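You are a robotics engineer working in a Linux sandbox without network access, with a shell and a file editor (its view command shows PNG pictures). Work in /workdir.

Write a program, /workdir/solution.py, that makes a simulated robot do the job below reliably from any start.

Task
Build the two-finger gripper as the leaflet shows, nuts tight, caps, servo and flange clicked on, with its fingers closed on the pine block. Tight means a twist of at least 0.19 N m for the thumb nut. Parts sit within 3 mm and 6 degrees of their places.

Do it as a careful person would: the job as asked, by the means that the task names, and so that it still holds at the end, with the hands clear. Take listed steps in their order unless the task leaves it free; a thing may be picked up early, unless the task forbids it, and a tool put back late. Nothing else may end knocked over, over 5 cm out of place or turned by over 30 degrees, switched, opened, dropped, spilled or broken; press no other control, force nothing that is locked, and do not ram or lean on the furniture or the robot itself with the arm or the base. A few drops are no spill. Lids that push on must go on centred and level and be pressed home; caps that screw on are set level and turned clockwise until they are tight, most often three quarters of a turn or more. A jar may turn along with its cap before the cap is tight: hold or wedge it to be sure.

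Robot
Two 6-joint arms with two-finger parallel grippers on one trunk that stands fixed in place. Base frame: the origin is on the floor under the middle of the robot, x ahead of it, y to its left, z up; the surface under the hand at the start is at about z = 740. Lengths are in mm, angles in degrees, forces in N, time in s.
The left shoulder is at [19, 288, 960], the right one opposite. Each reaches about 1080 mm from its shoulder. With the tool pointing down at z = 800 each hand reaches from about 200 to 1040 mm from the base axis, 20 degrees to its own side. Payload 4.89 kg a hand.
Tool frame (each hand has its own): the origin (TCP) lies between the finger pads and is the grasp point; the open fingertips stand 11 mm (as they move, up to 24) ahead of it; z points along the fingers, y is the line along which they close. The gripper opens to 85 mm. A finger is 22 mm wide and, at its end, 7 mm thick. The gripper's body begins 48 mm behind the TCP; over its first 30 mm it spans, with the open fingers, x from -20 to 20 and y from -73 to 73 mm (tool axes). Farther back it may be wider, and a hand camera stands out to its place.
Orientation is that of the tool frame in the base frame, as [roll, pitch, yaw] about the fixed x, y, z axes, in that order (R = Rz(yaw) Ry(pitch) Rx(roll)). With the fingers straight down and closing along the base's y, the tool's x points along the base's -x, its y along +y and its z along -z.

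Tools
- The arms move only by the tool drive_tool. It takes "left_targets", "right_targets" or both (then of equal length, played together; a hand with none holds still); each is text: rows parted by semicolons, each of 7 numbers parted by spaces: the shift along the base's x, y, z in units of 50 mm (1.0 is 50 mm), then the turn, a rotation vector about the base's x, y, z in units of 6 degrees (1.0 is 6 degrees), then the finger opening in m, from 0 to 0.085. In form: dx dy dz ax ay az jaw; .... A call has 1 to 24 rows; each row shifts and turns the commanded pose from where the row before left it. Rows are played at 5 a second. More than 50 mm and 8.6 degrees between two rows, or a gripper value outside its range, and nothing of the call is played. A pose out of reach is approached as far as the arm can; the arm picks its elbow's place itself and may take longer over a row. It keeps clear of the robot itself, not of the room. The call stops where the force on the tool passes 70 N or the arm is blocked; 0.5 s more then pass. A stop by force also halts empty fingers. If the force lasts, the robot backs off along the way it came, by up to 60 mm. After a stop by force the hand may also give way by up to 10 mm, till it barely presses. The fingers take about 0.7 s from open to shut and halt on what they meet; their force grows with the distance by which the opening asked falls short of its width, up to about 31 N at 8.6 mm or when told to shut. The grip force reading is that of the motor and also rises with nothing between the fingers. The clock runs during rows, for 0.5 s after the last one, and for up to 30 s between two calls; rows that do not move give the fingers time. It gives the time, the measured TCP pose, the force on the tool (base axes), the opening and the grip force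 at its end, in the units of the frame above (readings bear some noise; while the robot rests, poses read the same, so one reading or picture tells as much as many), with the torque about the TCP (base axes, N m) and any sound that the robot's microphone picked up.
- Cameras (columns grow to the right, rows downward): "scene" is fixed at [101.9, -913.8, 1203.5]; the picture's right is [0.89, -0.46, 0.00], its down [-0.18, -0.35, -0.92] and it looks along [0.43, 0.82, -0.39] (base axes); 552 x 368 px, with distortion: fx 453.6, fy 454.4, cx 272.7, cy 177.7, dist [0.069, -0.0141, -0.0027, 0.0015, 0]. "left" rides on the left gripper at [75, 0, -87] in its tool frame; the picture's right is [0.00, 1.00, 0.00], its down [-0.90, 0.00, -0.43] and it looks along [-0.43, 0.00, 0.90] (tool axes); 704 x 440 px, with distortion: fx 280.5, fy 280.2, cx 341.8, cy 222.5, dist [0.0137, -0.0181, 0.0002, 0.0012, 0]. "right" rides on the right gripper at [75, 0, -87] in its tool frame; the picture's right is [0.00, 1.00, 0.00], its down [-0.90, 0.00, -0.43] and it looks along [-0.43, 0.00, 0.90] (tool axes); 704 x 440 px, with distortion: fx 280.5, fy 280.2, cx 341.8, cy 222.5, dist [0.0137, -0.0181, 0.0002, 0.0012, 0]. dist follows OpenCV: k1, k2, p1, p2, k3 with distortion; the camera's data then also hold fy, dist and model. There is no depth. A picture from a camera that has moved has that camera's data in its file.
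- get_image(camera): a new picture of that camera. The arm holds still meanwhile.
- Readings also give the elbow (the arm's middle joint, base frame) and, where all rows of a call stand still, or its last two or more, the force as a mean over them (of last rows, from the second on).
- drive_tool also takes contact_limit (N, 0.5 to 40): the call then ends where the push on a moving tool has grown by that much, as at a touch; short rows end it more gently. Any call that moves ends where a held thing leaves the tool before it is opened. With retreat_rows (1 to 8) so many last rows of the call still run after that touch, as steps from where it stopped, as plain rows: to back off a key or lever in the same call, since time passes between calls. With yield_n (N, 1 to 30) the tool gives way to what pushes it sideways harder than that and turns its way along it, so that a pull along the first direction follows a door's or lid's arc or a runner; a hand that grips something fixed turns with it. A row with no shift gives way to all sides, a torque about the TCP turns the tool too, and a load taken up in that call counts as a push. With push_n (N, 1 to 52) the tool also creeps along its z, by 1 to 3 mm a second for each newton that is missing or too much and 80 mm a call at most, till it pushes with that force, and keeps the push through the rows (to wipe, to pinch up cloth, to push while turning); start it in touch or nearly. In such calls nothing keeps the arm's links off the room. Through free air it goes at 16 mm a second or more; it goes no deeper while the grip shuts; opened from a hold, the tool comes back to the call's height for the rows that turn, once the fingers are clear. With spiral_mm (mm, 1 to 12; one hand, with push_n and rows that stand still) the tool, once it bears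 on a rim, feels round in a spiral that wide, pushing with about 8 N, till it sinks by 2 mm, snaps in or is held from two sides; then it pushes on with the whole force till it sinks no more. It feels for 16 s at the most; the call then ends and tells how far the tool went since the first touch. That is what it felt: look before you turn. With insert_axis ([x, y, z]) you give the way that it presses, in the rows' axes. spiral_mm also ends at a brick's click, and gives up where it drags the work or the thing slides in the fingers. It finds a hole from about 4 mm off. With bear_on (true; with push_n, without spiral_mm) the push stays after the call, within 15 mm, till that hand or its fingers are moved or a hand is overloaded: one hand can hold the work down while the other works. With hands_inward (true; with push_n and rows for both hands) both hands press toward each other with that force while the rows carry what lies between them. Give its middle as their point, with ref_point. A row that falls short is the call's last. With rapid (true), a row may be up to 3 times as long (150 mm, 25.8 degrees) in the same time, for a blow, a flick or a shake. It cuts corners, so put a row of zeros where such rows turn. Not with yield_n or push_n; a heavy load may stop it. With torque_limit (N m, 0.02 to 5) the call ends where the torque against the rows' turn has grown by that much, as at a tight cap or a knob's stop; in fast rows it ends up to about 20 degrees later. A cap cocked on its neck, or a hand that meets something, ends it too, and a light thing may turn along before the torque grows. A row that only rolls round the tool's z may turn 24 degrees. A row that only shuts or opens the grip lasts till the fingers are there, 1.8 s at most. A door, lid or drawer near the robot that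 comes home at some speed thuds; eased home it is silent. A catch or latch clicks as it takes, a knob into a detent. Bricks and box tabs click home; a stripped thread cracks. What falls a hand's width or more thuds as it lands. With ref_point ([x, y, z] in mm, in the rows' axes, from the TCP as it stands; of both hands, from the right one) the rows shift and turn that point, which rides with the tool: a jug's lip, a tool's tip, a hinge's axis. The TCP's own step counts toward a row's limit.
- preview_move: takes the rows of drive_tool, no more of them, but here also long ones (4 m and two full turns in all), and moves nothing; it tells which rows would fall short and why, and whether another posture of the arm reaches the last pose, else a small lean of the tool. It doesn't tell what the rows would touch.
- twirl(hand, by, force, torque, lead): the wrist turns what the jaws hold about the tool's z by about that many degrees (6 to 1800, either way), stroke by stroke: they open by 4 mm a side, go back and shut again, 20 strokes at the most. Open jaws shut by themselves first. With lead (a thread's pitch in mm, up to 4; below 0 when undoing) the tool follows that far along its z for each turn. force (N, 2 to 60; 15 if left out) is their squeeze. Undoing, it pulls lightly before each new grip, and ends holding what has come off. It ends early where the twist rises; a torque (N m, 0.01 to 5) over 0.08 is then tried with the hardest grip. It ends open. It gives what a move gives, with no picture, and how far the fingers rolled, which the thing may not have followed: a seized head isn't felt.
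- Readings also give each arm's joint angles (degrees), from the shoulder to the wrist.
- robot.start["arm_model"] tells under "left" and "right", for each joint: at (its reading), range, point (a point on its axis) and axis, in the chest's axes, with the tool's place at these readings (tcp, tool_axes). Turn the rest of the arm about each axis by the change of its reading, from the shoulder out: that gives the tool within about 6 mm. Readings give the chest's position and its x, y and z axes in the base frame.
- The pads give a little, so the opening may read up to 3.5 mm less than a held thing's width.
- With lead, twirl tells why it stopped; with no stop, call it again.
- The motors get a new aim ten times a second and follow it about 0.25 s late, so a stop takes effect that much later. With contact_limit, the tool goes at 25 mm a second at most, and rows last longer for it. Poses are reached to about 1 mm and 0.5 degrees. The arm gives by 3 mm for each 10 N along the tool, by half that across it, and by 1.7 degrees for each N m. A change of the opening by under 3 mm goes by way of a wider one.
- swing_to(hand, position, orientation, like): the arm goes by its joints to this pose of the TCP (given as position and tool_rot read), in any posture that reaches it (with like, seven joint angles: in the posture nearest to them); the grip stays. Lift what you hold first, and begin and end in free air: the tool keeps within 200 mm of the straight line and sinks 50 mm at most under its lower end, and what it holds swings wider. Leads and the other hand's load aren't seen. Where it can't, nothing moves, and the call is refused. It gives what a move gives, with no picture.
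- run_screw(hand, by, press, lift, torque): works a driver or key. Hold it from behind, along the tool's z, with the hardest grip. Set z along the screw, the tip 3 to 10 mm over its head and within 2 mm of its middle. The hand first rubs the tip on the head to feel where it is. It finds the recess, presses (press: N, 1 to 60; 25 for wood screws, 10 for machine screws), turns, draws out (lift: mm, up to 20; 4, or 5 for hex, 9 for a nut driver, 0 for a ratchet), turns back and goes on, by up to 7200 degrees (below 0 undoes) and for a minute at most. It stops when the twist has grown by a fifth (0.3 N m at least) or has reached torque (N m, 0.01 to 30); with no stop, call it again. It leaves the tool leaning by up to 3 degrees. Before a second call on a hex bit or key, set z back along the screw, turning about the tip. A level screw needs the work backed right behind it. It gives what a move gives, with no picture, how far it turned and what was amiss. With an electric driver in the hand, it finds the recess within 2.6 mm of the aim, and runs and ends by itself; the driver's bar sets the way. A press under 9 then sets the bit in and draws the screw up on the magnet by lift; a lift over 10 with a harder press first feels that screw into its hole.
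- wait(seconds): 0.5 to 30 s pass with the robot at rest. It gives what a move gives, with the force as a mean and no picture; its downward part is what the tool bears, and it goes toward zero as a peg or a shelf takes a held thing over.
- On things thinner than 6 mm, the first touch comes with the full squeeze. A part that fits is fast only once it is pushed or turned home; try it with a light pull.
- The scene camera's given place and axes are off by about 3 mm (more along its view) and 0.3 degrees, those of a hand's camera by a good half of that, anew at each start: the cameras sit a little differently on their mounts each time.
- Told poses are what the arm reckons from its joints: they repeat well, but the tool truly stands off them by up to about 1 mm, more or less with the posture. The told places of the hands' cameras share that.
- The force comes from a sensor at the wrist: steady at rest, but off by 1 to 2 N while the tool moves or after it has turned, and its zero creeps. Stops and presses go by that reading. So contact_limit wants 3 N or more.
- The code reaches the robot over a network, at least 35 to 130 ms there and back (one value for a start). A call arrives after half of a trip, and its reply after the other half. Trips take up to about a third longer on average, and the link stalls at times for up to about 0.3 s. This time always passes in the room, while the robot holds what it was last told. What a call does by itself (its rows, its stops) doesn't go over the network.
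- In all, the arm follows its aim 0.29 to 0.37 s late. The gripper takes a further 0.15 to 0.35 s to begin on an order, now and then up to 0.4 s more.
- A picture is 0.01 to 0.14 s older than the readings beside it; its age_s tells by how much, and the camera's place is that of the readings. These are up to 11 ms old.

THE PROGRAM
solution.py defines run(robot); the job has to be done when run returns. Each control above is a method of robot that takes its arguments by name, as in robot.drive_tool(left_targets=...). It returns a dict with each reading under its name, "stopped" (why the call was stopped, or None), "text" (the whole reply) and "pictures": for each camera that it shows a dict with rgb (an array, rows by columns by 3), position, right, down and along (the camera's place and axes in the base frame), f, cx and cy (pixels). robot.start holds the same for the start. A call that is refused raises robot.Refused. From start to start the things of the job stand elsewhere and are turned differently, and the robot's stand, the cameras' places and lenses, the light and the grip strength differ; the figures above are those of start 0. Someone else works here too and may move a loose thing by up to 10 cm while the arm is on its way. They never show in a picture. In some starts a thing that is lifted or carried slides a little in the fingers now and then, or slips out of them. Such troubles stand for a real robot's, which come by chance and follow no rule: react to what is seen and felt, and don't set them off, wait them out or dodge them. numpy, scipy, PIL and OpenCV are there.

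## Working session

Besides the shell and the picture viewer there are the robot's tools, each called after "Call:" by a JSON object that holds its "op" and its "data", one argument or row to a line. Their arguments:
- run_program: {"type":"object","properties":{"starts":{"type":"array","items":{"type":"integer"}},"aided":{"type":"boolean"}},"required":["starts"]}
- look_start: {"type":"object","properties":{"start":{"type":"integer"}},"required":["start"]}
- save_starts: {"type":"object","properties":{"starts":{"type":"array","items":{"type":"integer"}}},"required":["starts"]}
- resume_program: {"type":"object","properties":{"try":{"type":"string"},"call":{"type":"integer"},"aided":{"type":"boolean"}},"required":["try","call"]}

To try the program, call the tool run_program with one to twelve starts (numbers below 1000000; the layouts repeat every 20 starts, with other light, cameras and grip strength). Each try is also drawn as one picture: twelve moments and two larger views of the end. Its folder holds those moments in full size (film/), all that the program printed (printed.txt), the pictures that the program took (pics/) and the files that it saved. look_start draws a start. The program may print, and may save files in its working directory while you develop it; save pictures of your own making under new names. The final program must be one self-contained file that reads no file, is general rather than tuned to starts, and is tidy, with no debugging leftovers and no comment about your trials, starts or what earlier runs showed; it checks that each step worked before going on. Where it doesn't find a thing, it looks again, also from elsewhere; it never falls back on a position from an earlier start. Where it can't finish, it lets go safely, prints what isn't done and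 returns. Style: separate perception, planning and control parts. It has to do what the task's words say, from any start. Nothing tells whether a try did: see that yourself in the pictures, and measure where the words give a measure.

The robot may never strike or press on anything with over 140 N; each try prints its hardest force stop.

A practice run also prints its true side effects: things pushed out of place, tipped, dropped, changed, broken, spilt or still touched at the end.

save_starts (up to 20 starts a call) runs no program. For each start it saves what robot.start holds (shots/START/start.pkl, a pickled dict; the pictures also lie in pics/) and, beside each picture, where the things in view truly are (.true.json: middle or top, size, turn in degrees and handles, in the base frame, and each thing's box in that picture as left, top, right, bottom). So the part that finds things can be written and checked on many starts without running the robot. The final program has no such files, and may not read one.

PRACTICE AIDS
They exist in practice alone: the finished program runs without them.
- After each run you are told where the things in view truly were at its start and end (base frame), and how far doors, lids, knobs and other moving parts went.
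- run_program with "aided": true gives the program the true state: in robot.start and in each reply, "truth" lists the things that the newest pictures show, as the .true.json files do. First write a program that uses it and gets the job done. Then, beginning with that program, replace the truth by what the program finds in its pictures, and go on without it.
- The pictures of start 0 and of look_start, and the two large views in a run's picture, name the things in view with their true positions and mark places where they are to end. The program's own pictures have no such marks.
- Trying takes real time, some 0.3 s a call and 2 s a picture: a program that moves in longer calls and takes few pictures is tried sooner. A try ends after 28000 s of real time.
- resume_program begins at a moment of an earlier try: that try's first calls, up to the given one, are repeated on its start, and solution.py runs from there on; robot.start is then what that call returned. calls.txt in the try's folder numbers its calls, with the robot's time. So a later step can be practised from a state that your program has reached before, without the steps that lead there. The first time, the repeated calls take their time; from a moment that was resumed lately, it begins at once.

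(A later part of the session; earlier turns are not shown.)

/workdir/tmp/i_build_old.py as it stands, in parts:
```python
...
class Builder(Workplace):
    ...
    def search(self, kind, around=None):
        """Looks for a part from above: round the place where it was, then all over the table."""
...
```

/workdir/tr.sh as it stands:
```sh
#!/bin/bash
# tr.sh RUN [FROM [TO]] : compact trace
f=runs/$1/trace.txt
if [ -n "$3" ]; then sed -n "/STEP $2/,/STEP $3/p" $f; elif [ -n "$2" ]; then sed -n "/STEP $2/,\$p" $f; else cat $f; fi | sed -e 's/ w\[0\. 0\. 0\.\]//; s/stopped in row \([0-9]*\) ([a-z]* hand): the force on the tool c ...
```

Call:
{"op": "run_program", "data": {
  "starts": [22,29,30,31,32,33,34,35,36,37,38,39]
}}

```text
start 22: the program ran to its end; ended at 1499 s after 650 calls; force stops 0; side effects: none; picture: runs/020_start22/film.png
truly, at the start (base frame, mm): blue gear link middle [836.0, 249.0, 754.0], turned -19.0 degrees; plain link middle [414.0, 3.0, 754.0], turned 24.0 degrees; blue finger middle [588.0, 257.0, 756.0], turned -67.0 degrees; finger pad middle [395.0, -95.0, 752.0], turned -25.0 degrees; red gear link middle [459.0, -535.0, 754.0], turned 65.0 degrees; plain link middle [733.0, -352.0, 754.0], turned 71.0 degrees; red finger middle [467.0, -375.0, 756.0], turned 69.0 degrees; finger pad middle [589.0, -393.0, 752.0], turned 104.0 degrees; drive pinion middle [535.0, -275.0, 752.0], turned -98.0 degrees; gear cover middle [648.0, 447.0, 747.0], turned -83.0 degrees; pine block middle [613.0, -481.0, 786.0], turned -170.0 degrees; pivot cap middle [412.0, 215.0, 748.0], turned 119.0 degrees; pivot cap middle [694.0, 238.0, 748.0], turned 35.0 degrees; thumb nut middle [493.0, 309.0, 749.0], turned -70.0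 degrees; pivot cap middle [586.0, -276.0, 748.0], turned -18.0 degrees; pivot cap middle [401.0, -345.0, 748.0], turned 176.0 degrees
truly, at the end (base frame, mm): blue gear link middle [628.0, -26.0, 770.0], turned -60.0 degrees; plain link middle [569.0, -70.0, 770.0], turned -121.0 degrees; blue finger middle [640.0, -111.0, 782.0], turned -91.0 degrees; finger pad middle [632.0, -156.0, 788.0], turned -90.0 degrees; red gear link middle [561.0, -25.0, 770.0], turned -121.0 degrees; plain link middle [621.0, -71.0, 770.0], turned -60.0 degrees; red finger middle [549.0, -111.0, 782.0], turned -89.0 degrees; finger pad middle [557.0, -155.0, 788.0], turned 90.0 degrees; drive pinion middle [607.0, 28.0, 769.0], turned 26.0 degrees; gear cover middle [594.0, 3.0, 774.0], turned -90.0 degrees; pine block middle [595.0, -175.0, 796.0], turned -90.0 degrees; pivot cap middle [647.0, -57.0, 784.0], turned 32.0 degrees; pivot cap middle [635.0, -94.0, 784.0], turned 25.0 degrees; thumb nut middle [595.0, 72.0, 783.0], turned -54.0 degrees; pivot cap middle [555.0, -94.0, 784.0], turned 144.0 degrees; pivot cap middle [542.0, -57.0, 784.0], turned 174.0 degrees
calls 650 step end real 2059

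start 29: the program ran to its end; ended at 1490 s after 503 calls; force stops 0; side effects: none; picture: runs/020_start29/film.png
truly, at the start (base frame, mm): blue gear link middle [707.0, 402.0, 754.0], turned -104.0 degrees; plain link middle [535.0, 273.0, 754.0], turned -88.0 degrees; blue finger middle [673.0, 216.0, 756.0], turned -60.0 degrees; finger pad middle [530.0, 361.0, 752.0], turned -176.0 degrees; red gear link middle [678.0, -467.0, 754.0], turned -166.0 degrees; plain link middle [393.0, -538.0, 754.0], turned 37.0 degrees; red finger middle [483.0, -341.0, 756.0], turned -100.0 degrees; finger pad middle [614.0, -240.0, 752.0], turned -167.0 degrees; drive pinion middle [684.0, 78.0, 752.0], turned 42.0 degrees; gear cover middle [461.0, 486.0, 747.0], turned -21.0 degrees; pine block middle [367.0, -259.0, 786.0], turned -101.0 degrees; pivot cap middle [333.0, -91.0, 748.0], turned 139.0 degrees; pivot cap middle [435.0, -34.0, 748.0], turned -139.0 degrees; thumb nut middle [409.0, 89.0, 749.0], turned -56.0 degrees; pivot cap middle [388.0, -12.0, 748.0], turned -78.0 degrees; pivot cap middle [388.0, -61.0, 748.0], turned 59.0 degrees
truly, at the end (base frame, mm): blue gear link middle [582.0, 26.0, 770.0], turned -48.0 degrees; plain link middle [515.0, -18.0, 770.0], turned -132.0 degrees; blue finger middle [673.0, 216.0, 756.0], turned -60.0 degrees; finger pad middle [530.0, 361.0, 752.0], turned -176.0 degrees; red gear link middle [508.0, 26.0, 770.0], turned -132.0 degrees; plain link middle [575.0, -18.0, 770.0], turned -48.0 degrees; red finger middle [483.0, -341.0, 756.0], turned -100.0 degrees; finger pad middle [614.0, -240.0, 752.0], turned -167.0 degrees; drive pinion middle [557.0, 77.0, 768.0], turned 44.0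 degrees; gear cover middle [546.0, 52.0, 774.0], turned -90.0 degrees; pine block middle [367.0, -259.0, 786.0], turned -101.0 degrees; pivot cap middle [333.0, -91.0, 748.0], turned 139.0 degrees; pivot cap middle [435.0, -34.0, 748.0], turned -139.0 degrees; thumb nut middle [545.0, 122.0, 783.0], turned -21.0 degrees; pivot cap middle [388.0, -12.0, 748.0], turned -78.0 degrees; pivot cap middle [388.0, -61.0, 748.0], turned 59.0 degrees
Stopped: the thumb nut couldn't be taken. Not done: mounting the front thumb nut, mounting the flange, mounting the servo, mounting the red finger, mounting the blue finger, mounting the rear red cap, mounting the front red cap, mounting the rear blue cap, mounting the front blue cap, mounting the red pad, mounting the blue pad, mounting the pine block, closing the fingers.
calls 503 step front thumb nut real 1995

start 30: the program ran to its end; ended at 1467 s after 510 calls; force stops 0; side effects: none; picture: runs/020_start30/film.png
truly, at the start (base frame, mm): blue gear link middle [615.0, 294.0, 754.0], turned -102.0 degrees; plain link middle [328.0, 253.0, 754.0], turned 8.0 degrees; blue finger middle [314.0, 72.0, 756.0], turned 93.0 degrees; finger pad middle [640.0, 384.0, 752.0], turned -135.0 degrees; red gear link middle [533.0, -284.0, 754.0], turned 161.0 degrees; plain link middle [349.0, -372.0, 754.0], turned -36.0 degrees; red finger middle [427.0, -293.0, 756.0], turned 87.0 degrees; finger pad middle [323.0, -231.0, 752.0], turned 102.0 degrees; drive pinion middle [369.0, 80.0, 752.0], turned -18.0 degrees; gear cover middle [492.0, 589.0, 747.0], turned -23.0 degrees; pine block middle [591.0, -452.0, 786.0], turned -104.0 degrees; pivot cap middle [576.0, 388.0, 748.0], turned -67.0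 degrees; pivot cap middle [631.0, 54.0, 748.0], turned 34.0 degrees; thumb nut middle [347.0, -82.0, 749.0], turned -66.0 degrees; pivot cap middle [274.0, -48.0, 748.0], turned -80.0 degrees; pivot cap middle [632.0, -96.0, 748.0], turned -86.0 degrees
truly, at the end (base frame, mm): blue gear link middle [531.0, 77.0, 770.0], turned -48.0 degrees; plain link middle [465.0, 32.0, 770.0], turned -132.0 degrees; blue finger middle [314.0, 72.0, 756.0], turned 93.0 degrees; finger pad middle [640.0, 384.0, 752.0], turned -135.0 degrees; red gear link middle [459.0, 77.0, 770.0], turned -132.0 degrees; plain link middle [524.0, 32.0, 770.0], turned -50.0 degrees; red finger middle [427.0, -293.0, 756.0], turned 87.0 degrees; finger pad middle [323.0, -231.0, 752.0], turned 102.0 degrees; drive pinion middle [507.0, 127.0, 768.0], turned 45.0 degrees; gear cover middle [495.0, 102.0, 774.0], turned -90.0 degrees; pine block middle [591.0, -452.0, 786.0], turned -104.0 degrees; pivot cap middle [576.0, 388.0, 748.0], turned -67.0 degrees; pivot cap middle [631.0, 54.0, 748.0], turned 34.0 degrees; thumb nut middle [495.0, 32.0, 786.0], turned 64.0 degrees; pivot cap middle [274.0, -48.0, 748.0], turned -80.0 degrees; pivot cap middle [632.0, -96.0, 748.0], turned -86.0 degrees
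Stopped: the thumb nut couldn't be taken. Not done: mounting the front thumb nut, mounting the flange, mounting the servo, mounting the red finger, mounting the blue finger, mounting the rear red cap, mounting the front red cap, mounting the rear blue cap, mounting the front blue cap, mounting the red pad, mounting the blue pad, mounting the pine block, closing the fingers.
calls 510 step front thumb nut real 1955

start 31: the program ran to its end; ended at 1307 s after 554 calls; force stops 0; side effects: none; picture: runs/020_start31/film.png
truly, at the start (base frame, mm): blue gear link middle [373.0, 379.0, 754.0], turned -159.0 degrees; plain link middle [506.0, 322.0, 754.0], turned -122.0 degrees; blue finger middle [415.0, 141.0, 756.0], turned -99.0 degrees; finger pad middle [501.0, 226.0, 752.0], turned -75.0 degrees; red gear link middle [565.0, -409.0, 754.0], turned 4.0 degrees; plain link middle [538.0, -315.0, 754.0], turned -179.0 degrees; red finger middle [417.0, -393.0, 756.0], turned 144.0 degrees; finger pad middle [458.0, -496.0, 752.0], turned 40.0 degrees; drive pinion middle [623.0, -116.0, 752.0], turned 81.0 degrees; gear cover middle [312.0, 36.0, 747.0], turned -101.0 degrees; pine block middle [422.0, -612.0, 786.0], turned 69.0 degrees; pivot cap middle [550.0, 153.0, 748.0], turned 121.0 degrees; pivot cap middle [512.0, 158.0, 748.0], turned -147.0 degrees; thumb nut middle [615.0, -194.0, 749.0], turned 163.0 degrees; pivot cap middle [285.0, -266.0, 748.0], turned -41.0 degrees; thumb nut middle [357.0, -310.0, 749.0], turned -90.0 degrees
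truly, at the end (base frame, mm): blue gear link middle [528.0, -76.0, 770.0], turned -59.0 degrees; plain link middle [469.0, -120.0, 770.0], turned -121.0 degrees; blue finger middle [540.0, -161.0, 782.0], turned -91.0 degrees; finger pad middle [532.0, -205.0, 788.0], turned 90.0 degrees; red gear link middle [462.0, -75.0, 770.0], turned -121.0 degrees; plain link middle [521.0, -120.0, 770.0], turned -60.0 degrees; red finger middle [449.0, -161.0, 782.0], turned -90.0 degrees; finger pad middle [457.0, -205.0, 788.0], turned 90.0 degrees; gear cover middle [495.0, -47.0, 774.0], turned -90.0 degrees; pivot cap middle [547.0, -107.0, 784.0], turned 173.0 degrees; pivot cap middle [455.0, -144.0, 784.0], turned -168.0 degrees; thumb nut middle [495.0, -118.0, 783.0], turned 147.0 degrees; pivot cap middle [535.0, -144.0, 784.0], turned -52.0 degrees; pivot cap middle [443.0, -107.0, 784.0], turned 118.0 degrees; thumb nut middle [495.0, 22.0, 783.0], turned -62.0 degrees; servo motor middle [506.0, -32.0, 796.0], turned -91.0 degrees
calls 554 step end real 1723

start 32: the program ran to its end; ended at 1131 s after 474 calls; force stops 0; side effects: none; picture: runs/020_start32/film.png
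truly, at the start (base frame, mm): blue gear link middle [555.0, 632.0, 754.0], turned -161.0 degrees; plain link middle [680.0, 330.0, 754.0], turned 108.0 degrees; blue finger middle [579.0, 439.0, 756.0], turned -43.0 degrees; finger pad middle [462.0, 385.0, 752.0], turned -119.0 degrees; red gear link middle [701.0, -181.0, 754.0], turned 101.0 degrees; plain link middle [578.0, -138.0, 754.0], turned -177.0 degrees; red finger middle [505.0, -224.0, 756.0], turned -92.0 degrees; finger pad middle [526.0, -403.0, 752.0], turned 71.0 degrees; drive pinion middle [402.0, 123.0, 752.0], turned 38.0 degrees; gear cover middle [819.0, 452.0, 747.0], turned -62.0 degrees; pine block middle [601.0, -313.0, 786.0], turned -9.0 degrees; pivot cap middle [449.0, 327.0, 748.0], turned 31.0 degrees; pivot cap middle [529.0, 358.0, 748.0], turned 122.0 degrees; thumb nut middle [454.0, 38.0, 749.0], turned 132.0 degrees; pivot cap middle [381.0, -109.0, 748.0], turned 132.0 degrees; pivot cap middle [463.0, -37.0, 748.0], turned 15.0 degrees
truly, at the end (base frame, mm): blue gear link middle [628.0, 124.0, 770.0], turned -61.0 degrees; plain link middle [621.0, 79.0, 770.0], turned -61.0 degrees; blue finger middle [640.0, 38.0, 782.0], turned -91.0 degrees; finger pad middle [557.0, -5.0, 788.0], turned 90.0 degrees; red gear link middle [562.0, 125.0, 770.0], turned -121.0 degrees; plain link middle [569.0, 79.0, 770.0], turned -121.0 degrees; red finger middle [549.0, 39.0, 782.0], turned -90.0 degrees; finger pad middle [632.0, -7.0, 788.0], turned 90.0 degrees; drive pinion middle [607.0, 177.0, 768.0], turned 99.0 degrees; gear cover middle [595.0, 152.0, 774.0], turned -90.0 degrees; pine block middle [594.0, -25.0, 796.0], turned 90.0 degrees; pivot cap middle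 [543.0, 93.0, 784.0], turned 28.0 degrees; pivot cap middle [554.0, 56.0, 784.0], turned 148.0 degrees; thumb nut middle [595.0, 222.0, 783.0], turned -147.0 degrees; pivot cap middle [634.0, 55.0, 784.0], turned 103.0 degrees; pivot cap middle [646.0, 92.0, 784.0], turned 31.0 degrees
calls 474 step end real 1483

start 33: the program ran to its end; ended at 1192 s after 490 calls; force stops 0; side effects: none; picture: runs/020_start33/film.png
truly, at the start (base frame, mm): blue gear link middle [700.0, 352.0, 754.0], turned -56.0 degrees; plain link middle [639.0, 154.0, 754.0], turned -86.0 degrees; blue finger middle [508.0, 326.0, 756.0], turned -22.0 degrees; finger pad middle [350.0, 14.0, 752.0], turned -151.0 degrees; red gear link middle [587.0, -272.0, 754.0], turned -165.0 degrees; plain link middle [289.0, -35.0, 754.0], turned -109.0 degrees; red finger middle [439.0, -277.0, 756.0], turned -26.0 degrees; finger pad middle [319.0, -334.0, 752.0], turned -115.0 degrees; drive pinion middle [396.0, 295.0, 752.0], turned 89.0 degrees; gear cover middle [590.0, 471.0, 747.0], turned 1.0 degrees; pine block middle [393.0, -494.0, 786.0], turned -75.0 degrees; pivot cap middle [325.0, 195.0, 748.0], turned -31.0 degrees; pivot cap middle [351.0, 252.0, 748.0], turned -24.0 degrees; thumb nut middle [294.0, -125.0, 749.0], turned 102.0 degrees; pivot cap middle [344.0, -90.0, 748.0], turned -34.0 degrees; pivot cap middle [460.0, -350.0, 748.0], turned -174.0 degrees
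truly, at the end (base frame, mm): blue gear link middle [528.0, 24.0, 770.0], turned -60.0 degrees; plain link middle [521.0, -21.0, 770.0], turned -60.0 degrees; blue finger middle [540.0, -62.0, 782.0], turned -91.0 degrees; finger pad middle [457.0, -105.0, 788.0], turned 90.0 degrees; red gear link middle [462.0, 25.0, 770.0], turned -121.0 degrees; plain link middle [469.0, -20.0, 770.0], turned -121.0 degrees; red finger middle [449.0, -61.0, 782.0], turned -90.0 degrees; finger pad middle [532.0, -106.0, 788.0], turned 90.0 degrees; gear cover middle [495.0, 53.0, 774.0], turned -90.0 degrees; pine block middle [494.0, -124.0, 796.0], turned -90.0 degrees; pivot cap middle [534.0, -45.0, 784.0], turned -102.0 degrees; pivot cap middle [547.0, -8.0, 784.0], turned -81.0 degrees; thumb nut middle [495.0, 122.0, 783.0], turned -13.0 degrees; pivot cap middle [455.0, -44.0, 784.0], turned 9.0 degrees; pivot cap middle [443.0, -7.0, 784.0], turned -101.0 degrees; thumb nut middle [495.0, -18.0, 783.0], turned 152.0 degrees
calls 490 step end real 1545

start 34: the program ran to its end; ended at 1536 s after 534 calls; force stops 0; side effects: none; picture: runs/020_start34/film.png
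truly, at the start (base frame, mm): blue gear link middle [629.0, 376.0, 754.0], turned -133.0 degrees; plain link middle [334.0, 11.0, 754.0], turned -16.0 degrees; blue finger middle [478.0, 328.0, 756.0], turned -97.0 degrees; finger pad middle [285.0, 391.0, 752.0], turned -2.0 degrees; red gear link middle [609.0, -45.0, 754.0], turned 94.0 degrees; plain link middle [583.0, -168.0, 754.0], turned -5.0 degrees; red finger middle [567.0, -338.0, 756.0], turned -71.0 degrees; finger pad middle [356.0, -315.0, 752.0], turned -109.0 degrees; drive pinion middle [354.0, 157.0, 752.0], turned -94.0 degrees; gear cover middle [416.0, 519.0, 747.0], turned -166.0 degrees; pine block middle [496.0, -484.0, 786.0], turned 119.0 degrees; pivot cap middle [333.0, 431.0, 748.0], turned 169.0 degrees; pivot cap middle [387.0, -68.0, 748.0], turned -38.0 degrees; thumb nut middle [349.0, 297.0, 749.0], turned 162.0 degrees; pivot cap middle [333.0, -49.0, 748.0], turned -135.0 degrees; pivot cap middle [401.0, -200.0, 748.0], turned -102.0 degrees
truly, at the end (base frame, mm): blue gear link middle [531.0, 77.0, 770.0], turned -47.0 degrees; plain link middle [465.0, 33.0, 770.0], turned -132.0 degrees; blue finger middle [478.0, 328.0, 756.0], turned -97.0 degrees; finger pad middle [285.0, 391.0, 752.0], turned -2.0 degrees; red gear link middle [459.0, 76.0, 770.0], turned -132.0 degrees; plain link middle [525.0, 32.0, 770.0], turned -49.0 degrees; red finger middle [567.0, -338.0, 756.0], turned -71.0 degrees; finger pad middle [356.0, -315.0, 752.0], turned -109.0 degrees; drive pinion middle [507.0, 127.0, 768.0], turned -99.0 degrees; gear cover middle [495.0, 101.0, 774.0], turned -90.0 degrees; pine block middle [557.0, -520.0, 786.0], turned 119.0 degrees; pivot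 cap middle [333.0, 431.0, 748.0], turned 169.0 degrees; pivot cap middle [387.0, -68.0, 748.0], turned -38.0 degrees; thumb nut middle [495.0, 32.0, 786.0], turned -112.0 degrees; pivot cap middle [333.0, -49.0, 748.0], turned -135.0 degrees; pivot cap middle [401.0, -200.0, 748.0], turned -102.0 degrees
Stopped: the thumb nut couldn't be taken. Not done: mounting the front thumb nut, mounting the flange, mounting the servo, mounting the red finger, mounting the blue finger, mounting the rear red cap, mounting the front red cap, mounting the rear blue cap, mounting the front blue cap, mounting the red pad, mounting the blue pad, mounting the pine block, closing the fingers.
calls 534 step front thumb nut real 1990

start 35: the program ran to its end; ended at 1571 s after 629 calls; force stops 0; side effects: none; picture: runs/020_start35/film.png
truly, at the start (base frame, mm): blue gear link middle [658.0, 279.0, 754.0], turned 5.0 degrees; plain link middle [795.0, 304.0, 754.0], turned -139.0 degrees; blue finger middle [548.0, 330.0, 756.0], turned -85.0 degrees; finger pad middle [761.0, 397.0, 752.0], turned -62.0 degrees; red gear link middle [728.0, -304.0, 754.0], turned 75.0 degrees; plain link middle [631.0, -470.0, 754.0], turned -65.0 degrees; red finger middle [543.0, -354.0, 756.0], turned 23.0 degrees; finger pad middle [758.0, -422.0, 752.0], turned -8.0 degrees; drive pinion middle [462.0, 215.0, 752.0], turned 157.0 degrees; gear cover middle [531.0, 481.0, 747.0], turned -31.0 degrees; pine block middle [519.0, -544.0, 786.0], turned 50.0 degrees; pivot cap middle [415.0, -49.0, 748.0], turned -124.0 degrees; pivot cap middle [679.0, 200.0, 748.0], turned -163.0 degrees; thumb nut middle [474.0, -42.0, 749.0], turned 155.0 degrees; pivot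 cap middle [494.0, -245.0, 748.0], turned 102.0 degrees; pivot cap middle [423.0, -258.0, 748.0], turned -78.0 degrees
truly, at the end (base frame, mm): blue gear link middle [628.0, 24.0, 770.0], turned -60.0 degrees; plain link middle [621.0, -21.0, 770.0], turned -60.0 degrees; blue finger middle [640.0, -62.0, 782.0], turned -91.0 degrees; finger pad middle [557.0, -105.0, 788.0], turned -90.0 degrees; red gear link middle [561.0, 25.0, 770.0], turned -122.0 degrees; plain link middle [569.0, -20.0, 770.0], turned -122.0 degrees; red finger middle [549.0, -61.0, 782.0], turned -89.0 degrees; finger pad middle [632.0, -106.0, 788.0], turned 90.0 degrees; gear cover middle [595.0, 53.0, 774.0], turned -90.0 degrees; pine block middle [594.0, -125.0, 796.0], turned 90.0 degrees; pivot cap middle [542.0, -7.0, 784.0], turned -55.0 degrees; pivot cap middle [635.0, -45.0, 784.0], turned -6.0 degrees; thumb nut middle [595.0, -18.0, 783.0], turned -107.0 degrees; pivot cap middle [647.0, -8.0, 784.0], turned -132.0 degrees; pivot cap middle [554.0, -44.0, 784.0], turned -126.0 degrees; thumb nut middle [595.0, 122.0, 783.0], turned 141.0 degrees
calls 629 step end real 2177

start 36: the program ran to its end; ended at 1389 s after 566 calls; force stops 1, the hardest at 70 N; side effects: none; picture: runs/020_start36/film.png
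truly, at the start (base frame, mm): blue gear link middle [649.0, 341.0, 754.0], turned -3.0 degrees; plain link middle [715.0, 214.0, 754.0], turned -37.0 degrees; blue finger middle [422.0, 397.0, 756.0], turned 64.0 degrees; finger pad middle [605.0, 506.0, 752.0], turned -69.0 degrees; red gear link middle [735.0, -141.0, 754.0], turned -59.0 degrees; plain link middle [672.0, -274.0, 754.0], turned -39.0 degrees; red finger middle [448.0, -104.0, 756.0], turned -87.0 degrees; finger pad middle [465.0, -244.0, 752.0], turned -61.0 degrees; drive pinion middle [432.0, 60.0, 752.0], turned -95.0 degrees; gear cover middle [587.0, 603.0, 747.0], turned 9.0 degrees; pine block middle [475.0, -353.0, 786.0], turned 155.0 degrees; pivot cap middle [397.0, 148.0, 748.0], turned 117.0 degrees; pivot cap middle [418.0, 299.0, 748.0], turned -168.0 degrees; thumb nut middle [563.0, 324.0, 749.0], turned -94.0 degrees; pivot cap middle [740.0, -31.0, 748.0], turned 48.0 degrees; pivot cap middle [387.0, -81.0, 748.0], turned 44.0 degrees
truly, at the end (base frame, mm): blue gear link middle [628.0, 124.0, 770.0], turned -59.0 degrees; plain link middle [569.0, 79.0, 770.0], turned -119.0 degrees; blue finger middle [642.0, 39.0, 782.0], turned -90.0 degrees; finger pad middle [634.0, -5.0, 788.0], turned 90.0 degrees; red gear link middle [562.0, 124.0, 770.0], turned -119.0 degrees; plain link middle [622.0, 79.0, 770.0], turned -58.0 degrees; red finger middle [550.0, 38.0, 782.0], turned -90.0 degrees; finger pad middle [558.0, -6.0, 788.0], turned -90.0 degrees; drive pinion middle [607.0, 177.0, 769.0], turned -46.0 degrees; gear cover middle [595.0, 151.0, 774.0], turned -90.0 degrees; pine block middle [596.0, -25.0, 796.0], turned 90.0 degrees; pivot cap middle [544.0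, 92.0, 784.0], turned -136.0 degrees; pivot cap middle [556.0, 55.0, 784.0], turned -161.0 degrees; thumb nut middle [595.0, 222.0, 783.0], turned -45.0 degrees; pivot cap middle [636.0, 56.0, 784.0], turned -10.0 degrees; pivot cap middle [647.0, 93.0, 784.0], turned 61.0 degrees
calls 566 step end real 1869

start 37: the program ran to its end; ended at 1275 s after 543 calls; force stops 0; side effects: none; picture: runs/020_start37/film.png
truly, at the start (base frame, mm): blue gear link middle [506.0, 327.0, 754.0], turned -91.0 degrees; plain link middle [329.0, 357.0, 754.0], turned 97.0 degrees; blue finger middle [569.0, 236.0, 756.0], turned -178.0 degrees; finger pad middle [680.0, 259.0, 752.0], turned 76.0 degrees; red gear link middle [535.0, -248.0, 754.0], turned -143.0 degrees; plain link middle [664.0, -83.0, 754.0], turned -48.0 degrees; red finger middle [488.0, -382.0, 756.0], turned -171.0 degrees; finger pad middle [364.0, -510.0, 752.0], turned -165.0 degrees; drive pinion middle [688.0, 106.0, 752.0], turned 27.0 degrees; gear cover middle [467.0, 472.0, 747.0], turned -140.0 degrees; pine block middle [615.0, -416.0, 786.0], turned 102.0 degrees; pivot cap middle [432.0, 236.0, 748.0], turned 174.0 degrees; pivot cap middle [424.0, -73.0, 748.0], turned 76.0 degrees; thumb nut middle [396.0, -151.0, 749.0], turned 34.0 degrees; pivot cap middle [386.0, -38.0, 748.0], turned 124.0 degrees; pivot cap middle [388.0, -458.0, 748.0], turned -55.0 degrees
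truly, at the end (base frame, mm): blue gear link middle [578.0, 24.0, 770.0], turned -60.0 degrees; plain link middle [571.0, -21.0, 770.0], turned -60.0 degrees; blue finger middle [590.0, -62.0, 782.0], turned -91.0 degrees; finger pad middle [582.0, -106.0, 788.0], turned -90.0 degrees; red gear link middle [512.0, 25.0, 770.0], turned -121.0 degrees; plain link middle [519.0, -21.0, 770.0], turned -121.0 degrees; red finger middle [499.0, -61.0, 782.0], turned -90.0 degrees; finger pad middle [507.0, -105.0, 788.0], turned -90.0 degrees; gear cover middle [545.0, 52.0, 774.0], turned -90.0 degrees; pine block middle [544.0, -125.0, 796.0], turned 90.0 degrees; pivot cap middle [505.0, -44.0, 784.0], turned 158.0 degrees; pivot cap middle [584.0, -45.0, 784.0], turned -56.0 degrees; thumb nut middle [545.0, 122.0, 783.0], turned -82.0 degrees; pivot cap middle [493.0, -7.0, 784.0], turned 18.0 degrees; pivot cap middle [597.0, -8.0, 784.0], turned 67.0 degrees; thumb nut middle [545.0, -18.0, 783.0], turned 19.0 degrees
calls 543 step end real 1679

start 38: the program ran to its end; ended at 1239 s after 489 calls; force stops 0; side effects: none; picture: runs/020_start38/film.png
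truly, at the start (base frame, mm): blue gear link middle [711.0, 389.0, 754.0], turned -9.0 degrees; plain link middle [362.0, 262.0, 754.0], turned 154.0 degrees; blue finger middle [508.0, 283.0, 756.0], turned 167.0 degrees; finger pad middle [374.0, 321.0, 752.0], turned 92.0 degrees; red gear link middle [640.0, -367.0, 754.0], turned -102.0 degrees; plain link middle [509.0, -321.0, 754.0], turned 10.0 degrees; red finger middle [398.0, -464.0, 756.0], turned 96.0 degrees; finger pad middle [548.0, -183.0, 752.0], turned 14.0 degrees; drive pinion middle [369.0, -224.0, 752.0], turned 116.0 degrees; gear cover middle [603.0, 560.0, 747.0], turned -51.0 degrees; pine block middle [504.0, -452.0, 786.0], turned 180.0 degrees; pivot cap middle [386.0, 382.0, 748.0], turned 71.0 degrees; pivot cap middle [392.0, 203.0, 748.0], turned 155.0 degrees; thumb nut middle [620.0, 281.0, 749.0], turned 154.0 degrees; pivot cap middle [456.0, -219.0, 748.0], turned -17.0 degrees; pivot cap middle [355.0, -147.0, 748.0], turned 153.0 degrees
truly, at the end (base frame, mm): blue gear link middle [579.0, 74.0, 770.0], turned -58.0 degrees; plain link middle [572.0, 29.0, 770.0], turned -58.0 degrees; blue finger middle [592.0, -11.0, 782.0], turned -90.0 degrees; finger pad middle [584.0, -55.0, 788.0], turned -90.0 degrees; red gear link middle [512.0, 74.0, 770.0], turned -121.0 degrees; plain link middle [519.0, 29.0, 770.0], turned -120.0 degrees; red finger middle [500.0, -11.0, 782.0], turned -89.0 degrees; finger pad middle [508.0, -56.0, 788.0], turned 90.0 degrees; gear cover middle [545.0, 102.0, 774.0], turned -90.0 degrees; pine block middle [546.0, -75.0, 796.0], turned -90.0 degrees; pivot cap middle [505.0, 6.0, 784.0], turned 21.0 degrees; pivot cap middle [493.0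, 43.0, 784.0], turned -165.0 degrees; thumb nut middle [545.0, 172.0, 783.0], turned -171.0 degrees; pivot cap middle [598.0, 43.0, 784.0], turned -24.0 degrees; pivot cap middle [586.0, 6.0, 784.0], turned -168.0 degrees; thumb nut middle [545.0, 32.0, 783.0], turned 90.0 degrees
calls 489 step end real 1641

start 39: the program ran to its end; ended at 1371 s after 555 calls; force stops 0; side effects: none; picture: runs/020_start39/film.png
truly, at the start (base frame, mm): blue gear link middle [697.0, 488.0, 754.0], turned 65.0 degrees; plain link middle [388.0, 449.0, 754.0], turned 79.0 degrees; blue finger middle [531.0, 424.0, 756.0], turned 56.0 degrees; finger pad middle [398.0, 207.0, 752.0], turned 109.0 degrees; red gear link middle [594.0, -243.0, 754.0], turned -16.0 degrees; plain link middle [459.0, -331.0, 754.0], turned -66.0 degrees; red finger middle [669.0, -431.0, 756.0], turned 86.0 degrees; finger pad middle [525.0, -169.0, 752.0], turned -179.0 degrees; drive pinion middle [713.0, 56.0, 752.0], turned 56.0 degrees; gear cover middle [516.0, 582.0, 747.0], turned 29.0 degrees; pine block middle [422.0, -195.0, 786.0], turned -164.0 degrees; pivot cap middle [728.0, 207.0, 748.0], turned -66.0 degrees; pivot cap middle [443.0, 391.0, 748.0], turned -73.0 degrees; thumb nut middle [787.0, 349.0, 749.0], turned -176.0 degrees; pivot cap middle [462.0, 37.0, 748.0], turned 43.0 degrees; pivot cap middle [430.0, -67.0, 748.0], turned 152.0 degrees
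truly, at the end (base frame, mm): blue gear link middle [628.0, 124.0, 770.0], turned -60.0 degrees; plain link middle [621.0, 79.0, 770.0], turned -60.0 degrees; blue finger middle [640.0, 38.0, 782.0], turned -90.0 degrees; finger pad middle [557.0, -5.0, 788.0], turned -90.0 degrees; red gear link middle [562.0, 125.0, 770.0], turned -121.0 degrees; red finger middle [549.0, 39.0, 782.0], turned -89.0 degrees; finger pad middle [632.0, -6.0, 788.0], turned -90.0 degrees; drive pinion middle [607.0, 177.0, 768.0], turned 98.0 degrees; gear cover middle [595.0, 153.0, 774.0], turned -90.0 degrees; pine block middle [595.0, -25.0, 796.0], turned -90.0 degrees; pivot cap middle [635.0, 55.0, 784.0], turned -63.0 degrees; pivot cap middle [555.0, 56.0, 784.0], turned 179.0 degrees; thumb nut middle [595.0, 82.0, 783.0], turned 120.0 degrees; pivot cap middle [543.0, 93.0, 784.0], turned 129.0 degrees; pivot cap middle [646.0, 92.0, 784.0], turned 170.0 degrees; thumb nut middle [595.0, 222.0, 783.0], turned 63.0 degrees
calls 555 step end real 1902
```

```bash
cd /workdir; for n in 22 31 32 33 35 36 37 38 39; do echo == $n; W=150 ./tr.sh 020_start$n | grep -E "STEP|TROUBLE|^ hunt|force on the tool passed" | grep -B1 -E "TROUBLE|hunt|passed" | grep -v "^--" | sed -e 's/site \[[^]]*\] -> \[[^]]*\]//; s/ call .*//' | cut -c1-120; done; for n in 29; do echo == $n; W=190 ./tr.sh 020_start$n "front thumb" | grep -vE "^ bed|LOOK|settled" | head -50; done
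```

```text
== 22
STEP flange
 hunt flange  bed [ 72.66 111.22 15.77] tilt 89 low -0.2 grade 0.73
TROUBLE 252 the flange was put down
 hunt flange  bed [325.09 96.95 25.84] tilt 0 low -0.2 grade 0.66
STEP blue pad
TROUBLE 481 the blue pad doesn't go home
TROUBLE 486 the finger pad was put down
 hunt finger pad  bed [319.43 31.21 11.8 ] tilt 1 low -0.5 grade 0.92
TROUBLE 526 the blue pad doesn't go home
TROUBLE 531 the finger pad was put down
 hunt finger pad  bed [322.84 0.71 11.93] tilt 1 low -0.2 grade 0.91
TROUBLE 568 the blue pad doesn't go home
TROUBLE 572 the finger pad was put down
 hunt finger pad  bed [321.18 4.61 12.01] tilt 1 low -0.3 grade 0.92
== 31
STEP red gear link
TROUBLE 55 the red gear link has slipped
 hunt red gear link  bed [309.41 19.43 14.51] tilt 1 low -0.1 grade 0.84
STEP blue gear link
TROUBLE 101 the blue gear link was put down
 hunt blue gear link  bed [-422.95 -136.38 14.59] tilt 0 low 0.2 grade 0.87
STEP blue plain link
TROUBLE 169 the plain link was put down
 hunt plain link  bed [332.5 76.59 14.68] tilt 2 low 0.1 grade 0.89
STEP front blue cap
TROUBLE 432 the left hand didn't get where it was sent
== 32
== 33
STEP rear thumb nut
TROUBLE 165 the thumb nut has slipped
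 hunt thumb nut  bed [388.07 62.15 7.94] tilt 1 low -1.1 grade 0.92
== 35
STEP red gear link
TROUBLE 59 the red gear link was put down
 hunt red gear link  bed [340.62 94.72 14.27] tilt 1 low -0.5 grade 0.86
STEP gear cover
TROUBLE 177 the gear cover has slipped
 hunt gear cover  bed [-14.51 77.21 26.78] tilt 14 low -0.1 grade 0.67
 hunt gear cover  bed [-14.28 77.13 26.72] tilt 13 low 0.3 grade 0.69
TROUBLE 209 the gear cover was put down
 hunt gear cover  bed [-472.73 34.91 7.59] tilt 1 low -0.2 grade 0.71
STEP front thumb nut
 hunt thumb nut  bed [ 82.18 -120.42 8.81] tilt 4 low -0.7 grade 0.93
STEP red pad
TROUBLE 485 the finger pad has slipped
 hunt finger pad  bed [133.09 -11.92 30.65] tilt 26 low 10.3 grade 0.81
TROUBLE 510 the finger pad was put down
 hunt finger pad  bed [310.92 1.57 11.92] tilt 1 low -0.3 grade 0.94
== 36
STEP front red cap
TROUBLE 346 the pivot cap has shifted in the jaws
TROUBLE 351 the pivot cap was put down
 hunt pivot cap  bed [ 75.19 -145.99 8.35] tilt 1 low 0.4 grade 0.99
== 37
STEP blue plain link
TROUBLE 118 the plain link was put down
 hunt plain link  bed [-288.65 -155.19 14.57] tilt 1 low 0.2 grade 0.84
STEP rear thumb nut
TROUBLE 193 the thumb nut has slipped
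 hunt thumb nut  bed [ 0.56 -131.74 8.59] tilt 1 low -0.6 grade 0.91
STEP servo
TROUBLE 290 the servo has shifted in the jaws
TROUBLE 295 the servo was put down
 hunt servo  bed [ -50.78 -156.38 21.39] tilt 1 low 0.4 grade 0.81
== 38
STEP red finger
TROUBLE 273 the red finger was put down
 hunt red finger  bed [ 418.45 -121.23 15.77] tilt 0 low -0.5 grade 1.02
== 39
STEP flange
 hunt flange  bed [259.48 10.59 26.11] tilt 0 low -0.0 grade 0.71
 hunt flange  bed [259.6 10.58 26.21] tilt 0 low 0.1 grade 0.70
 hunt flange  bed [259.56 10.61 26.02] tilt 0 low -0.1 grade 0.69
 hunt flange  bed [259.52 10.6 25.75] tilt 0 low -0.3 grade 0.71
TROUBLE 264 the flange wasn't seen from close by
 hunt flange  bed [259.41 10.58 25.77] tilt 0 low -0.4 grade 0.65
== 29
STEP front thumb nut call 191 real 651 cpu 26
 pick right [ 318.32 -157.71 748.02] yaw 0 tilt 0 cost 3.2 gap 6 pinch [0. 0. 4.] 0 
 192 t514.3 l n17 d[-84.11 498.17 181.74] w[ 0.04 -0.01 59.1 ] j85.0 -> [ 461. 620. 1039.5] y44.5 F [1.2, -0.1, -0.6] o 85.0 0.0 
 193 t518.8 r n17 d[-141.68 462.39 -216.66] w[ 0. 0. 43.97] j85.0 -> [ 316.1 -157.4 822.2] y-0.3 F [0.0, -3.6, 1.2] o 84.6 0.1 
 pick right [ 319.02 -157.69 748.02] yaw -15 tilt 0 cost 0.5 gap 6 pinch [0. 0. 4.] -15 
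 195 t521.2 r n6 d[ 0.7 0.01 -25. ] w[ 0. 0. -15.] j37.7 -> [ 316.8 -156.1 797.4] y-15.3 F [-0.2, -2.9, 1.0] o 37.8 0.2 
 196 t522.2 r n1 d[ 1.77 -1.27 0. ] w[0.04 0.15 0.24] j37.7 -> [ 319. -158. 797.4] y-14.8 F [-0.1, -2.5, 0.5] o 37.8 0.1 
 197 t524.3 r n7 d[ 0. 0. -30.05] j37.7 {'cl': 5.0} -> [ 318.9 -158.2 767.1] y-14.9 F [0.0, -0.3, 0.7] o 37.8 0.1 
 198 t526.3 r n3 d[0. 0. 0.] j13.7 -> [ 318.8 -158.2 767.1] y-14.9 F [-0.2, -0.4, 0.9] o 25.4 38.6 
 held [ 0.17 -0.08 0.03 0. -0.24 -0. ] 0.75
 200 t527.8 r n2 d[ 0. 0. 14.] j13.7 {'cl': 14} -> [ 318.6 -158.1 780.7] y-14.9 F [0.2, 0.0, -1.4] o 25.4 38.7 
 201 t532.4 r n17 d[223.88 140.6 49.37] w[-0.02 0.18 44.69] j13.7 -> [542.7 -18.2 830.2] y29.6 F [-0.6, -3.2, 0.3] o 25.4 38.2 
 202 t533.8 r n3 d[ 0. 0. -12.] j13.7 {'cl': 12} -> [542.8 -18. 818. ] y29.6 F [0.0, 0.3, -0.3] o 25.4 38.9 
 held [ 0.07 0.01 0.05 -0. -0.29 -0. ] 0.72
 followed [ 0.05 0. 0.15 -0. -1. -0. ] 0.75
 goal [544.87 -18.03 802.21] 30.01 tilt 1.37
 204 t535.0 r n1 d[ 0.2 0.34 -5.06] w[-0.45 0.92 0.08] j13.7 -> [543.5 -17.4 813. ] y30.1 F [0.6, 0.1, -0.4] o 25.4 38.7 
 205 t536.0 r n1 d[ 1.1 -0.5 0. ] w[-0.06 0.21 -0.07] j13.7 -> [544.3 -17.8 813.4] y29.7 F [0.2, 0.5, -0.5] o 25.4 39.0 
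 206 t537.0 r n1 d[ 0.34 -0.14 0. ] w[-0. -0.16 0.19] j13.7 -> [544.3 -17.8 813.2] y29.7 F [0.1, 0.7, -0.1] o 25.4 39.1 
 207 t538.0 r n1 d[ 0.34 -0.14 0. ] w[ 0.02 -0.08 0.19] j13.7 -> [545. -18.3 813. ] y30.2 F [0.0, 0.7, -0.7] o 25.4 38.1 
 208 t539.5 r n8 d[ 0. 0. -14.79] j13.7 {'cl': 7} -> [545.2 -18. 809.2] y30.3 F [0.4, -0.5, 0.3] o 25.0 39.0 STOP r5 
 209 t540.4 r n1 d[-1.45 0.81 0.02] j13.7 -> [544.7 -18.2 809.1] y30.2 F [3.9, -4.4, 0.1] o 24.2 38.8 
 210 t608.5 r twirl {'by': 1800, 'force': 15, 'torque': 0.3, 'lead': 1.25} -> [545.6 -17.5 807.2] y-119.0 F [1.0, 8.4, -3.2] o 36.3 0.0 fingers rolled: 1050.0 | strokes: 7
 211 t673.5 r twirl {'by': 1800, 'force': 15, 'torque': 0.3, 'lead': 1.25} -> [545.1 -18.3 805.9] y-118.4 F [1.1, 8.3, -3.3] o 37.1 0.0 fingers rolled: 900.0 | strokes: 6
 212 t709.2 r twirl {'by': 1800, 'force': 15, 'torque': 0.3, 'lead': 1.25} -> [545.5 -18.2 806. ] y13.9 F [0.2, 0.7, -0.2] o 36.3 0.0 STOP fingers rolled: 210.0 | strokes: 4 | stopped: the t
 213 t711.1 r n3 d[0. 0. 0.] j13.7 -> [545.5 -18.2 806. ] y13.9 F [0.2, 1.9, -0.2] o 24.2 38.7 
 214 t712.4 r n21 d[0. 0. 0.] w[ -0.36 -0.02 -20. ] j13.7 {'torque_limit': 0.3} -> [545.5 -18.2 806. ] y12.7 F [-0.7, 0.3, 0.4] o 24.2 39.3 STOP stopped in row 4 (right hand): the torque gre
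 215 t713.8 r n1 d[0. 0. 0.] j31.7 -> [545.5 -18.2 806. ] y13.3 F [0.2, -0.3, -0.1] o 32.4 0.2 
 216 t784.1 r twirl {'by': -1800, 'force': 15, 'torque': 0.6, 'lead': -1.25} -> [545.1 -17.8 808.8] y-177.6 F [-0.4, -7.0, 2.8] o 37.1 0.1 fingers rolled: -890.0 | strokes: 6
 217 t786.1 r n1 d[0. 0. 0.] j31.7 -> [545.2 -17.8 808.9] y-177.6 F [-0.4, -7.2, 2.8] o 32.4 0.0 
 218 t787.3 r n2 d[ 0.3 0.4 19.99] j31.7 -> [545.2 -17.6 829. ] y-177.6 F [-0.1, -7.3, 2.4] o 32.4 0.1 
 219 t793.6 r n23 d[-0.53 -0.62 28.42] w[ -1.38 -1.19 -152.38] j85.0 -> [545.2 -17.3 857.5] y30.2 F [0.1, -1.3, -0.2] o 84.6 0.0 
 mounted front thumb nut [57.64 0.89 35.2 ] 135.00 was [58.05 0. 35.2 ] 135.00 0.80
TROUBLE 220 the thumb nut doesn't sit right
 221 t795.0 r n2 d[ 0.42 0.22 19.99] j85.0 -> [545.3 -17.1 877.2] y30.2 F [0.0, -1.4, -0.2] o 84.6 0.1 
 222 t796.0 r n1 d[0. 0. 0.] j85.0 -> [545.4 -17.2 877.3] y30.2 F [0.3, -1.3, 0.1] o 84.6 0.0 
 223 t798.2 r n7 d[ 9.55 -0.55 61.81] w[ 0.29 -1.32 -30.01] j85.0 -> [555.2 -17.2 939.2] y0.3 F [0.7, 0.4, -0.5] o 84.6 0.0 
 225 t802.2 r n15 d[ -9.31 14.98 -80. ] w[ 0. 0. -92.62] j85.0 -> [545.6 -3.2 858.9] y-92.6 F [0.9, 6.0, -2.5] o 84.6 0.1 
 227 t806.9 r n19 d[-14. -21.88 0. ] w[ 0. 0. 120.] j85.0 -> [531.8 -24.8 858.7] y27.4 F [0.7, -0.6, 0.6] o 84.6 0.1 
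 229 t811.7 r n19 d[25.95 -1.19 0. ] w[ 0. 0. 120.] j85.0 -> [558. -26.9 858.9] y147.3 F [-0.3, -6.6, 2.2] o 84.6 0.0 
 hunt thumb nut site [544.85 -18.36] -> [545.21 -18.77 785.49] bed [58.46 0.37 46.48] tilt 4 low 37.0 grade 0.85
 pick right [545.21 -18.77 785.49] yaw 130 tilt 0 cost 28.2 gap 6 pinch [0.23 0.44 4.52] 63 RELAY
 231 t830.9 r n6 d[-12.38 7.81 1.31] w[ 0. 0. -17.67] j85.0 -> [546.1 -18.5 860. ] y129.8 F [0.4, -6.7, 2.6] o 84.6 0.1 
 pick right [545.21 -18.77 785.49] yaw 130 tilt 0 cost 27.8 gap 6 pinch [0.23 0.44 4.52] 63 RELAY
 233 t835.0 r n4 d[ 0. 0. -25.] j37.7 -> [545.1 -18.3 835.5] y129.8 F [0.2, -6.5, 3.2] o 37.8 0.1 
 234 t837.1 r n7 d[ 0. 0. -30.18] j37.7 {'cl': 5.0} -> [545.6 -18.5 805.5] y129.8 F [0.0, -0.1, -0.3] o 37.8 0.0 
 235 t839.1 r n3 d[0. 0. 0.] j13.7 -> [545.4 -18.6 805.4] y129.8 F [-0.5, -0.3, 0.0] o 25.4 38.2 
 held [ 0.84 -0.04 0.09 0. -0.07 0. ] 0.69
 237 t840.5 r n5 d[ 0. 0. 30.] j13.7 {'cl': 14} -> [545.4 -18.6 806.2] y129.8 F [-0.2, -0.1, -2.1] o 24.2 35.1 STOP r3 
 238 t841.5 r n1 d[ 0. 0. -0.88] j13.7 {'cl': 5.0} -> [545.4 -18.6 806.2] y129.8 F [-0.3, -0.4, 2.6] o 24.2 35.4 
```

```bash
cd /workdir; grep -h "twirl" runs/020_start29/trace.txt | sed -n 6p | cut -c150-; python - <<'E'
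import re,glob
for f in sorted(glob.glob('/workdir/runs/020_*/trace.txt')):
    L=open(f).read().split('\n'); out=[]; prev=None
    for l in L:
        m=re.search(r'-> \[\s*(\S+)\s+(\S+)\s+([\d.]+)\s*\] y',l)
        if l.startswith('STEP') and 'nut' in l: out.append('|')
        if l.startswith(' goal'): g=l
        if m:
            z=float(m[3])
            if ' twirl ' in l:
                r=re.search(r'rolled: (\S+)',l); out.append(f"{z-prev:+.1f}/{float(r[1]):.0f}{'S' if 'STOP' in l else ''}")
            if 'torque_limit' in l: out.append('T' if 'STOP' in l else 'loose')
            prev=z
    print(f[-12:-10],' '.join(out))
E
W=230 ./tr.sh 020_start36 | grep -B14 -A3 -m1 "the hardest at\|passed its limit" | grep -v "^ bed" | cut -c1-200; W=230 ./tr.sh 020_start31 | grep -B5 -A4 "didn't get where" | cut -c1-220
```

```text
 36.3 0.0 STOP fingers rolled: 210.0 | strokes: 4 | stopped: the twist at the wrist rose to the torque asked for
22 | -3.2/1060 -3.4/900 -0.1/204S T | -3.0/1040 -2.8/900 -0.8/249S T
29 | -3.1/1050 -3.0/900 -0.1/237S T | -1.9/1050 -1.3/900 +0.1/210S T +2.8/-890
30 | -2.9/1050 -3.4/900 -0.3/201S T | -2.5/1050 -0.7/900 -0.5/239S T +3.3/-850
31 | -3.6/1050 -2.2/900 -0.6/243S T | -2.4/1050 -2.3/900 -0.8/244S T
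32 | -2.7/1060 -2.9/900 -0.5/239S T | -4.5/1060 -1.5/900 -0.1/201S T
33 | -3.5/1060 -2.9/900 -0.4/239S T | -2.7/1050 -2.3/900 -0.1/239S T
34 | -4.0/1050 -2.3/900 -1.0/203S loose +0.0/9S T | -1.8/1050 -1.6/900 -0.3/241S T +3.1/-850
35 | -3.7/1050 -2.4/900 -0.8/241S T | -3.1/1050 -3.6/900 -0.4/202S T
36 | -3.3/1060 -2.5/900 -0.9/201S T | -3.8/1050 -3.2/900 -0.9/417 +0.2/41S T
37 | -3.0/1060 -3.6/900 -0.4/203S T | -2.8/1050 -2.1/900 -0.5/242S T
38 | -2.1/1050 -2.0/900 -0.6/226S T | -3.6/1050 -1.6/900 -0.4/201S T
39 | -2.9/1060 -2.6/900 -0.5/242S T | -2.6/1060 -1.9/900 -0.7/203S T
 335 t968.2 l n3 d[ 0. 0. -12.] j4.0 {'cl': 12} -> [546.1 65.1 819.3] y-73.3 F [-0.2, -0.6, -0.9] o 16.0 22.2 
 336 LOOK 70 ['line_up', 'h', 'mount', 'do']
 held [-0.39 -0.02 -0.05 -0. 0.07 -0. ] 0.64
 followed [-0.39 -0.02 -0.05 -0. 0.07 -0. ] 0.64
 mounted red finger [ 41.77 -61.87 26.3 ] 0.09 was [ 40.13 -61.51 26.3 ] 1.25 0.76
 goal [545.48 60.49 803.25] -75.01 tilt 0.12
 337 t969.5 l n1 d[-1.42 -2.32 -4.68] w[-0.05 -0.04 -1.35] j4.0 -> [544.7 62.6 814.5] y-74.6 F [0.4, -0.3, -0.3] o 16.0 22.0 
 338 t970.5 l n1 d[ 0.63 -1.69 0. ] w[ 0.02 0.32 -0.33] j4.0 -> [545.4 61.3 814.7] y-75.0 F [0.4, -0.2, -0.5] o 16.0 21.6 
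 339 t971.4 l n1 d[ 0.05 -0.48 0. ] w[ 0.15 -0.04 -0.01] j4.0 -> [545.6 60.6 814.6] y-75.1 F [0.1, 0.3, -0.3] o 16.0 21.9 
 settled [-0.12 -0.11 0.15] [ 0.15 -0.09 0.09]
 340 t973.2 l n8 d[ 0. 0. -15.35] j4.0 {'cl': 7} -> [545.8 60.4 810.9] y-75.1 F [-0.4, -0.1, 1.5] o 16.0 21.8 STOP r5 
 341 t976.0 l n10 d[ 0. 0. -13.66] j4.0 {'cl': 15} -> [545.9 60.9 804.4] y-75.1 F [-0.6, -0.5, 1.5] o 15.5 21.9 STOP r10 
 342 t977.2 l n1 d[-0.26 2.57 -0.07] j4.0 -> [544.9 62.5 804.7] y-75.0 F [-0.4, -1.6, -0.9] o 15.5 21.5 
 343 t979.9 l n9 d[ 0. 0. -12.65] j4.0 {'cl': 28} -> [545. 62.9 800.8] y-75.0 F [-0.4, -0.1, 2.0] o 16.0 22.0 STOP stopped in row 9 (left hand): the force on the tool passed its limit at 70 N (the rea
 344 t980.9 l n1 d[-0.9 2. -0.08] j4.0 -> [543.7 64.3 800.8] y-75.0 F [-1.3, -2.3, 3.0] o 16.0 22.1 
 345 t982.5 l n4 d[ 0.48 -2.41 18.95] w[-0.16 -0.28 0.34] j4.0 {'cl': 12} -> [544.9 62.9 818.9] y-74.6 F [0.0, -0.7, 0.2] o 16.0 20.9 
 346 LOOK 71 ['line_up', 'h', 'mount', 'do']
 mounted rear blue cap [42.52 59.25 36.3 ] 149.85 was [42.17 58.83 36.3 ] 149.85 0.75
STEP front blue cap call 430 real 1445 cpu 95
 pick left [ 285.38 -266. 746.87] yaw 15 tilt 0 cost 23.9 gap 6 pinch [0. 0. 3.] 15 
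 431 t1089.5 l n11 d[-268.14 -163.89 -36.18] w[ -0.27 0.28 -30.03] j85.0 -> [ 316.9 -245.9 822.8] y18.4 F [-0.5, 0.1, -1.2] o 85.3 0.0 left hand out of reach, approached as far as the arm can: row 8 (row 8: the arm would
 432 t1090.5 l n4 d[-31.66 -19.07 -1.37] w[ 0.16 0.15 -3.4 ] j85.0 -> [ 317.7 -245.7 823. ] y18.5 F [-0.3, 0.1, -0.9] o 85.3 0.0 left hand out of reach, approached as far as the arm can: row 2 (row 2: the arm would meet 
TROUBLE 432 the left hand didn't get where it was sent
 433 t1096.6 l n24 d[142.26 866.63 215.72] w[ 0.25 0.15 25.47] j85.0 -> [ 459.8 620.2 1038.7] y43.6 F [0.1, -0.3, 0.0] o 85.3 0.1 
 434 t1097.4 l n1 d[0. 0. 0.] j85.0 -> [ 459.8 620. 1038.6] y43.6 F [0.0, 0.1, -0.1] o 85.3 0.0 
 435 t1101.5 r n17 d[ -15.81 524.75 -190. ] w[ 0. 0. 88.96] j85.0 -> [443.4 -96.3 849. ] y45.4 F [-0.8, -1.0, -0.1] o 85.3 0.0 
 436 LOOK 94 ['look_from', 'look_at_links', 'straighten_links', 'do']
```

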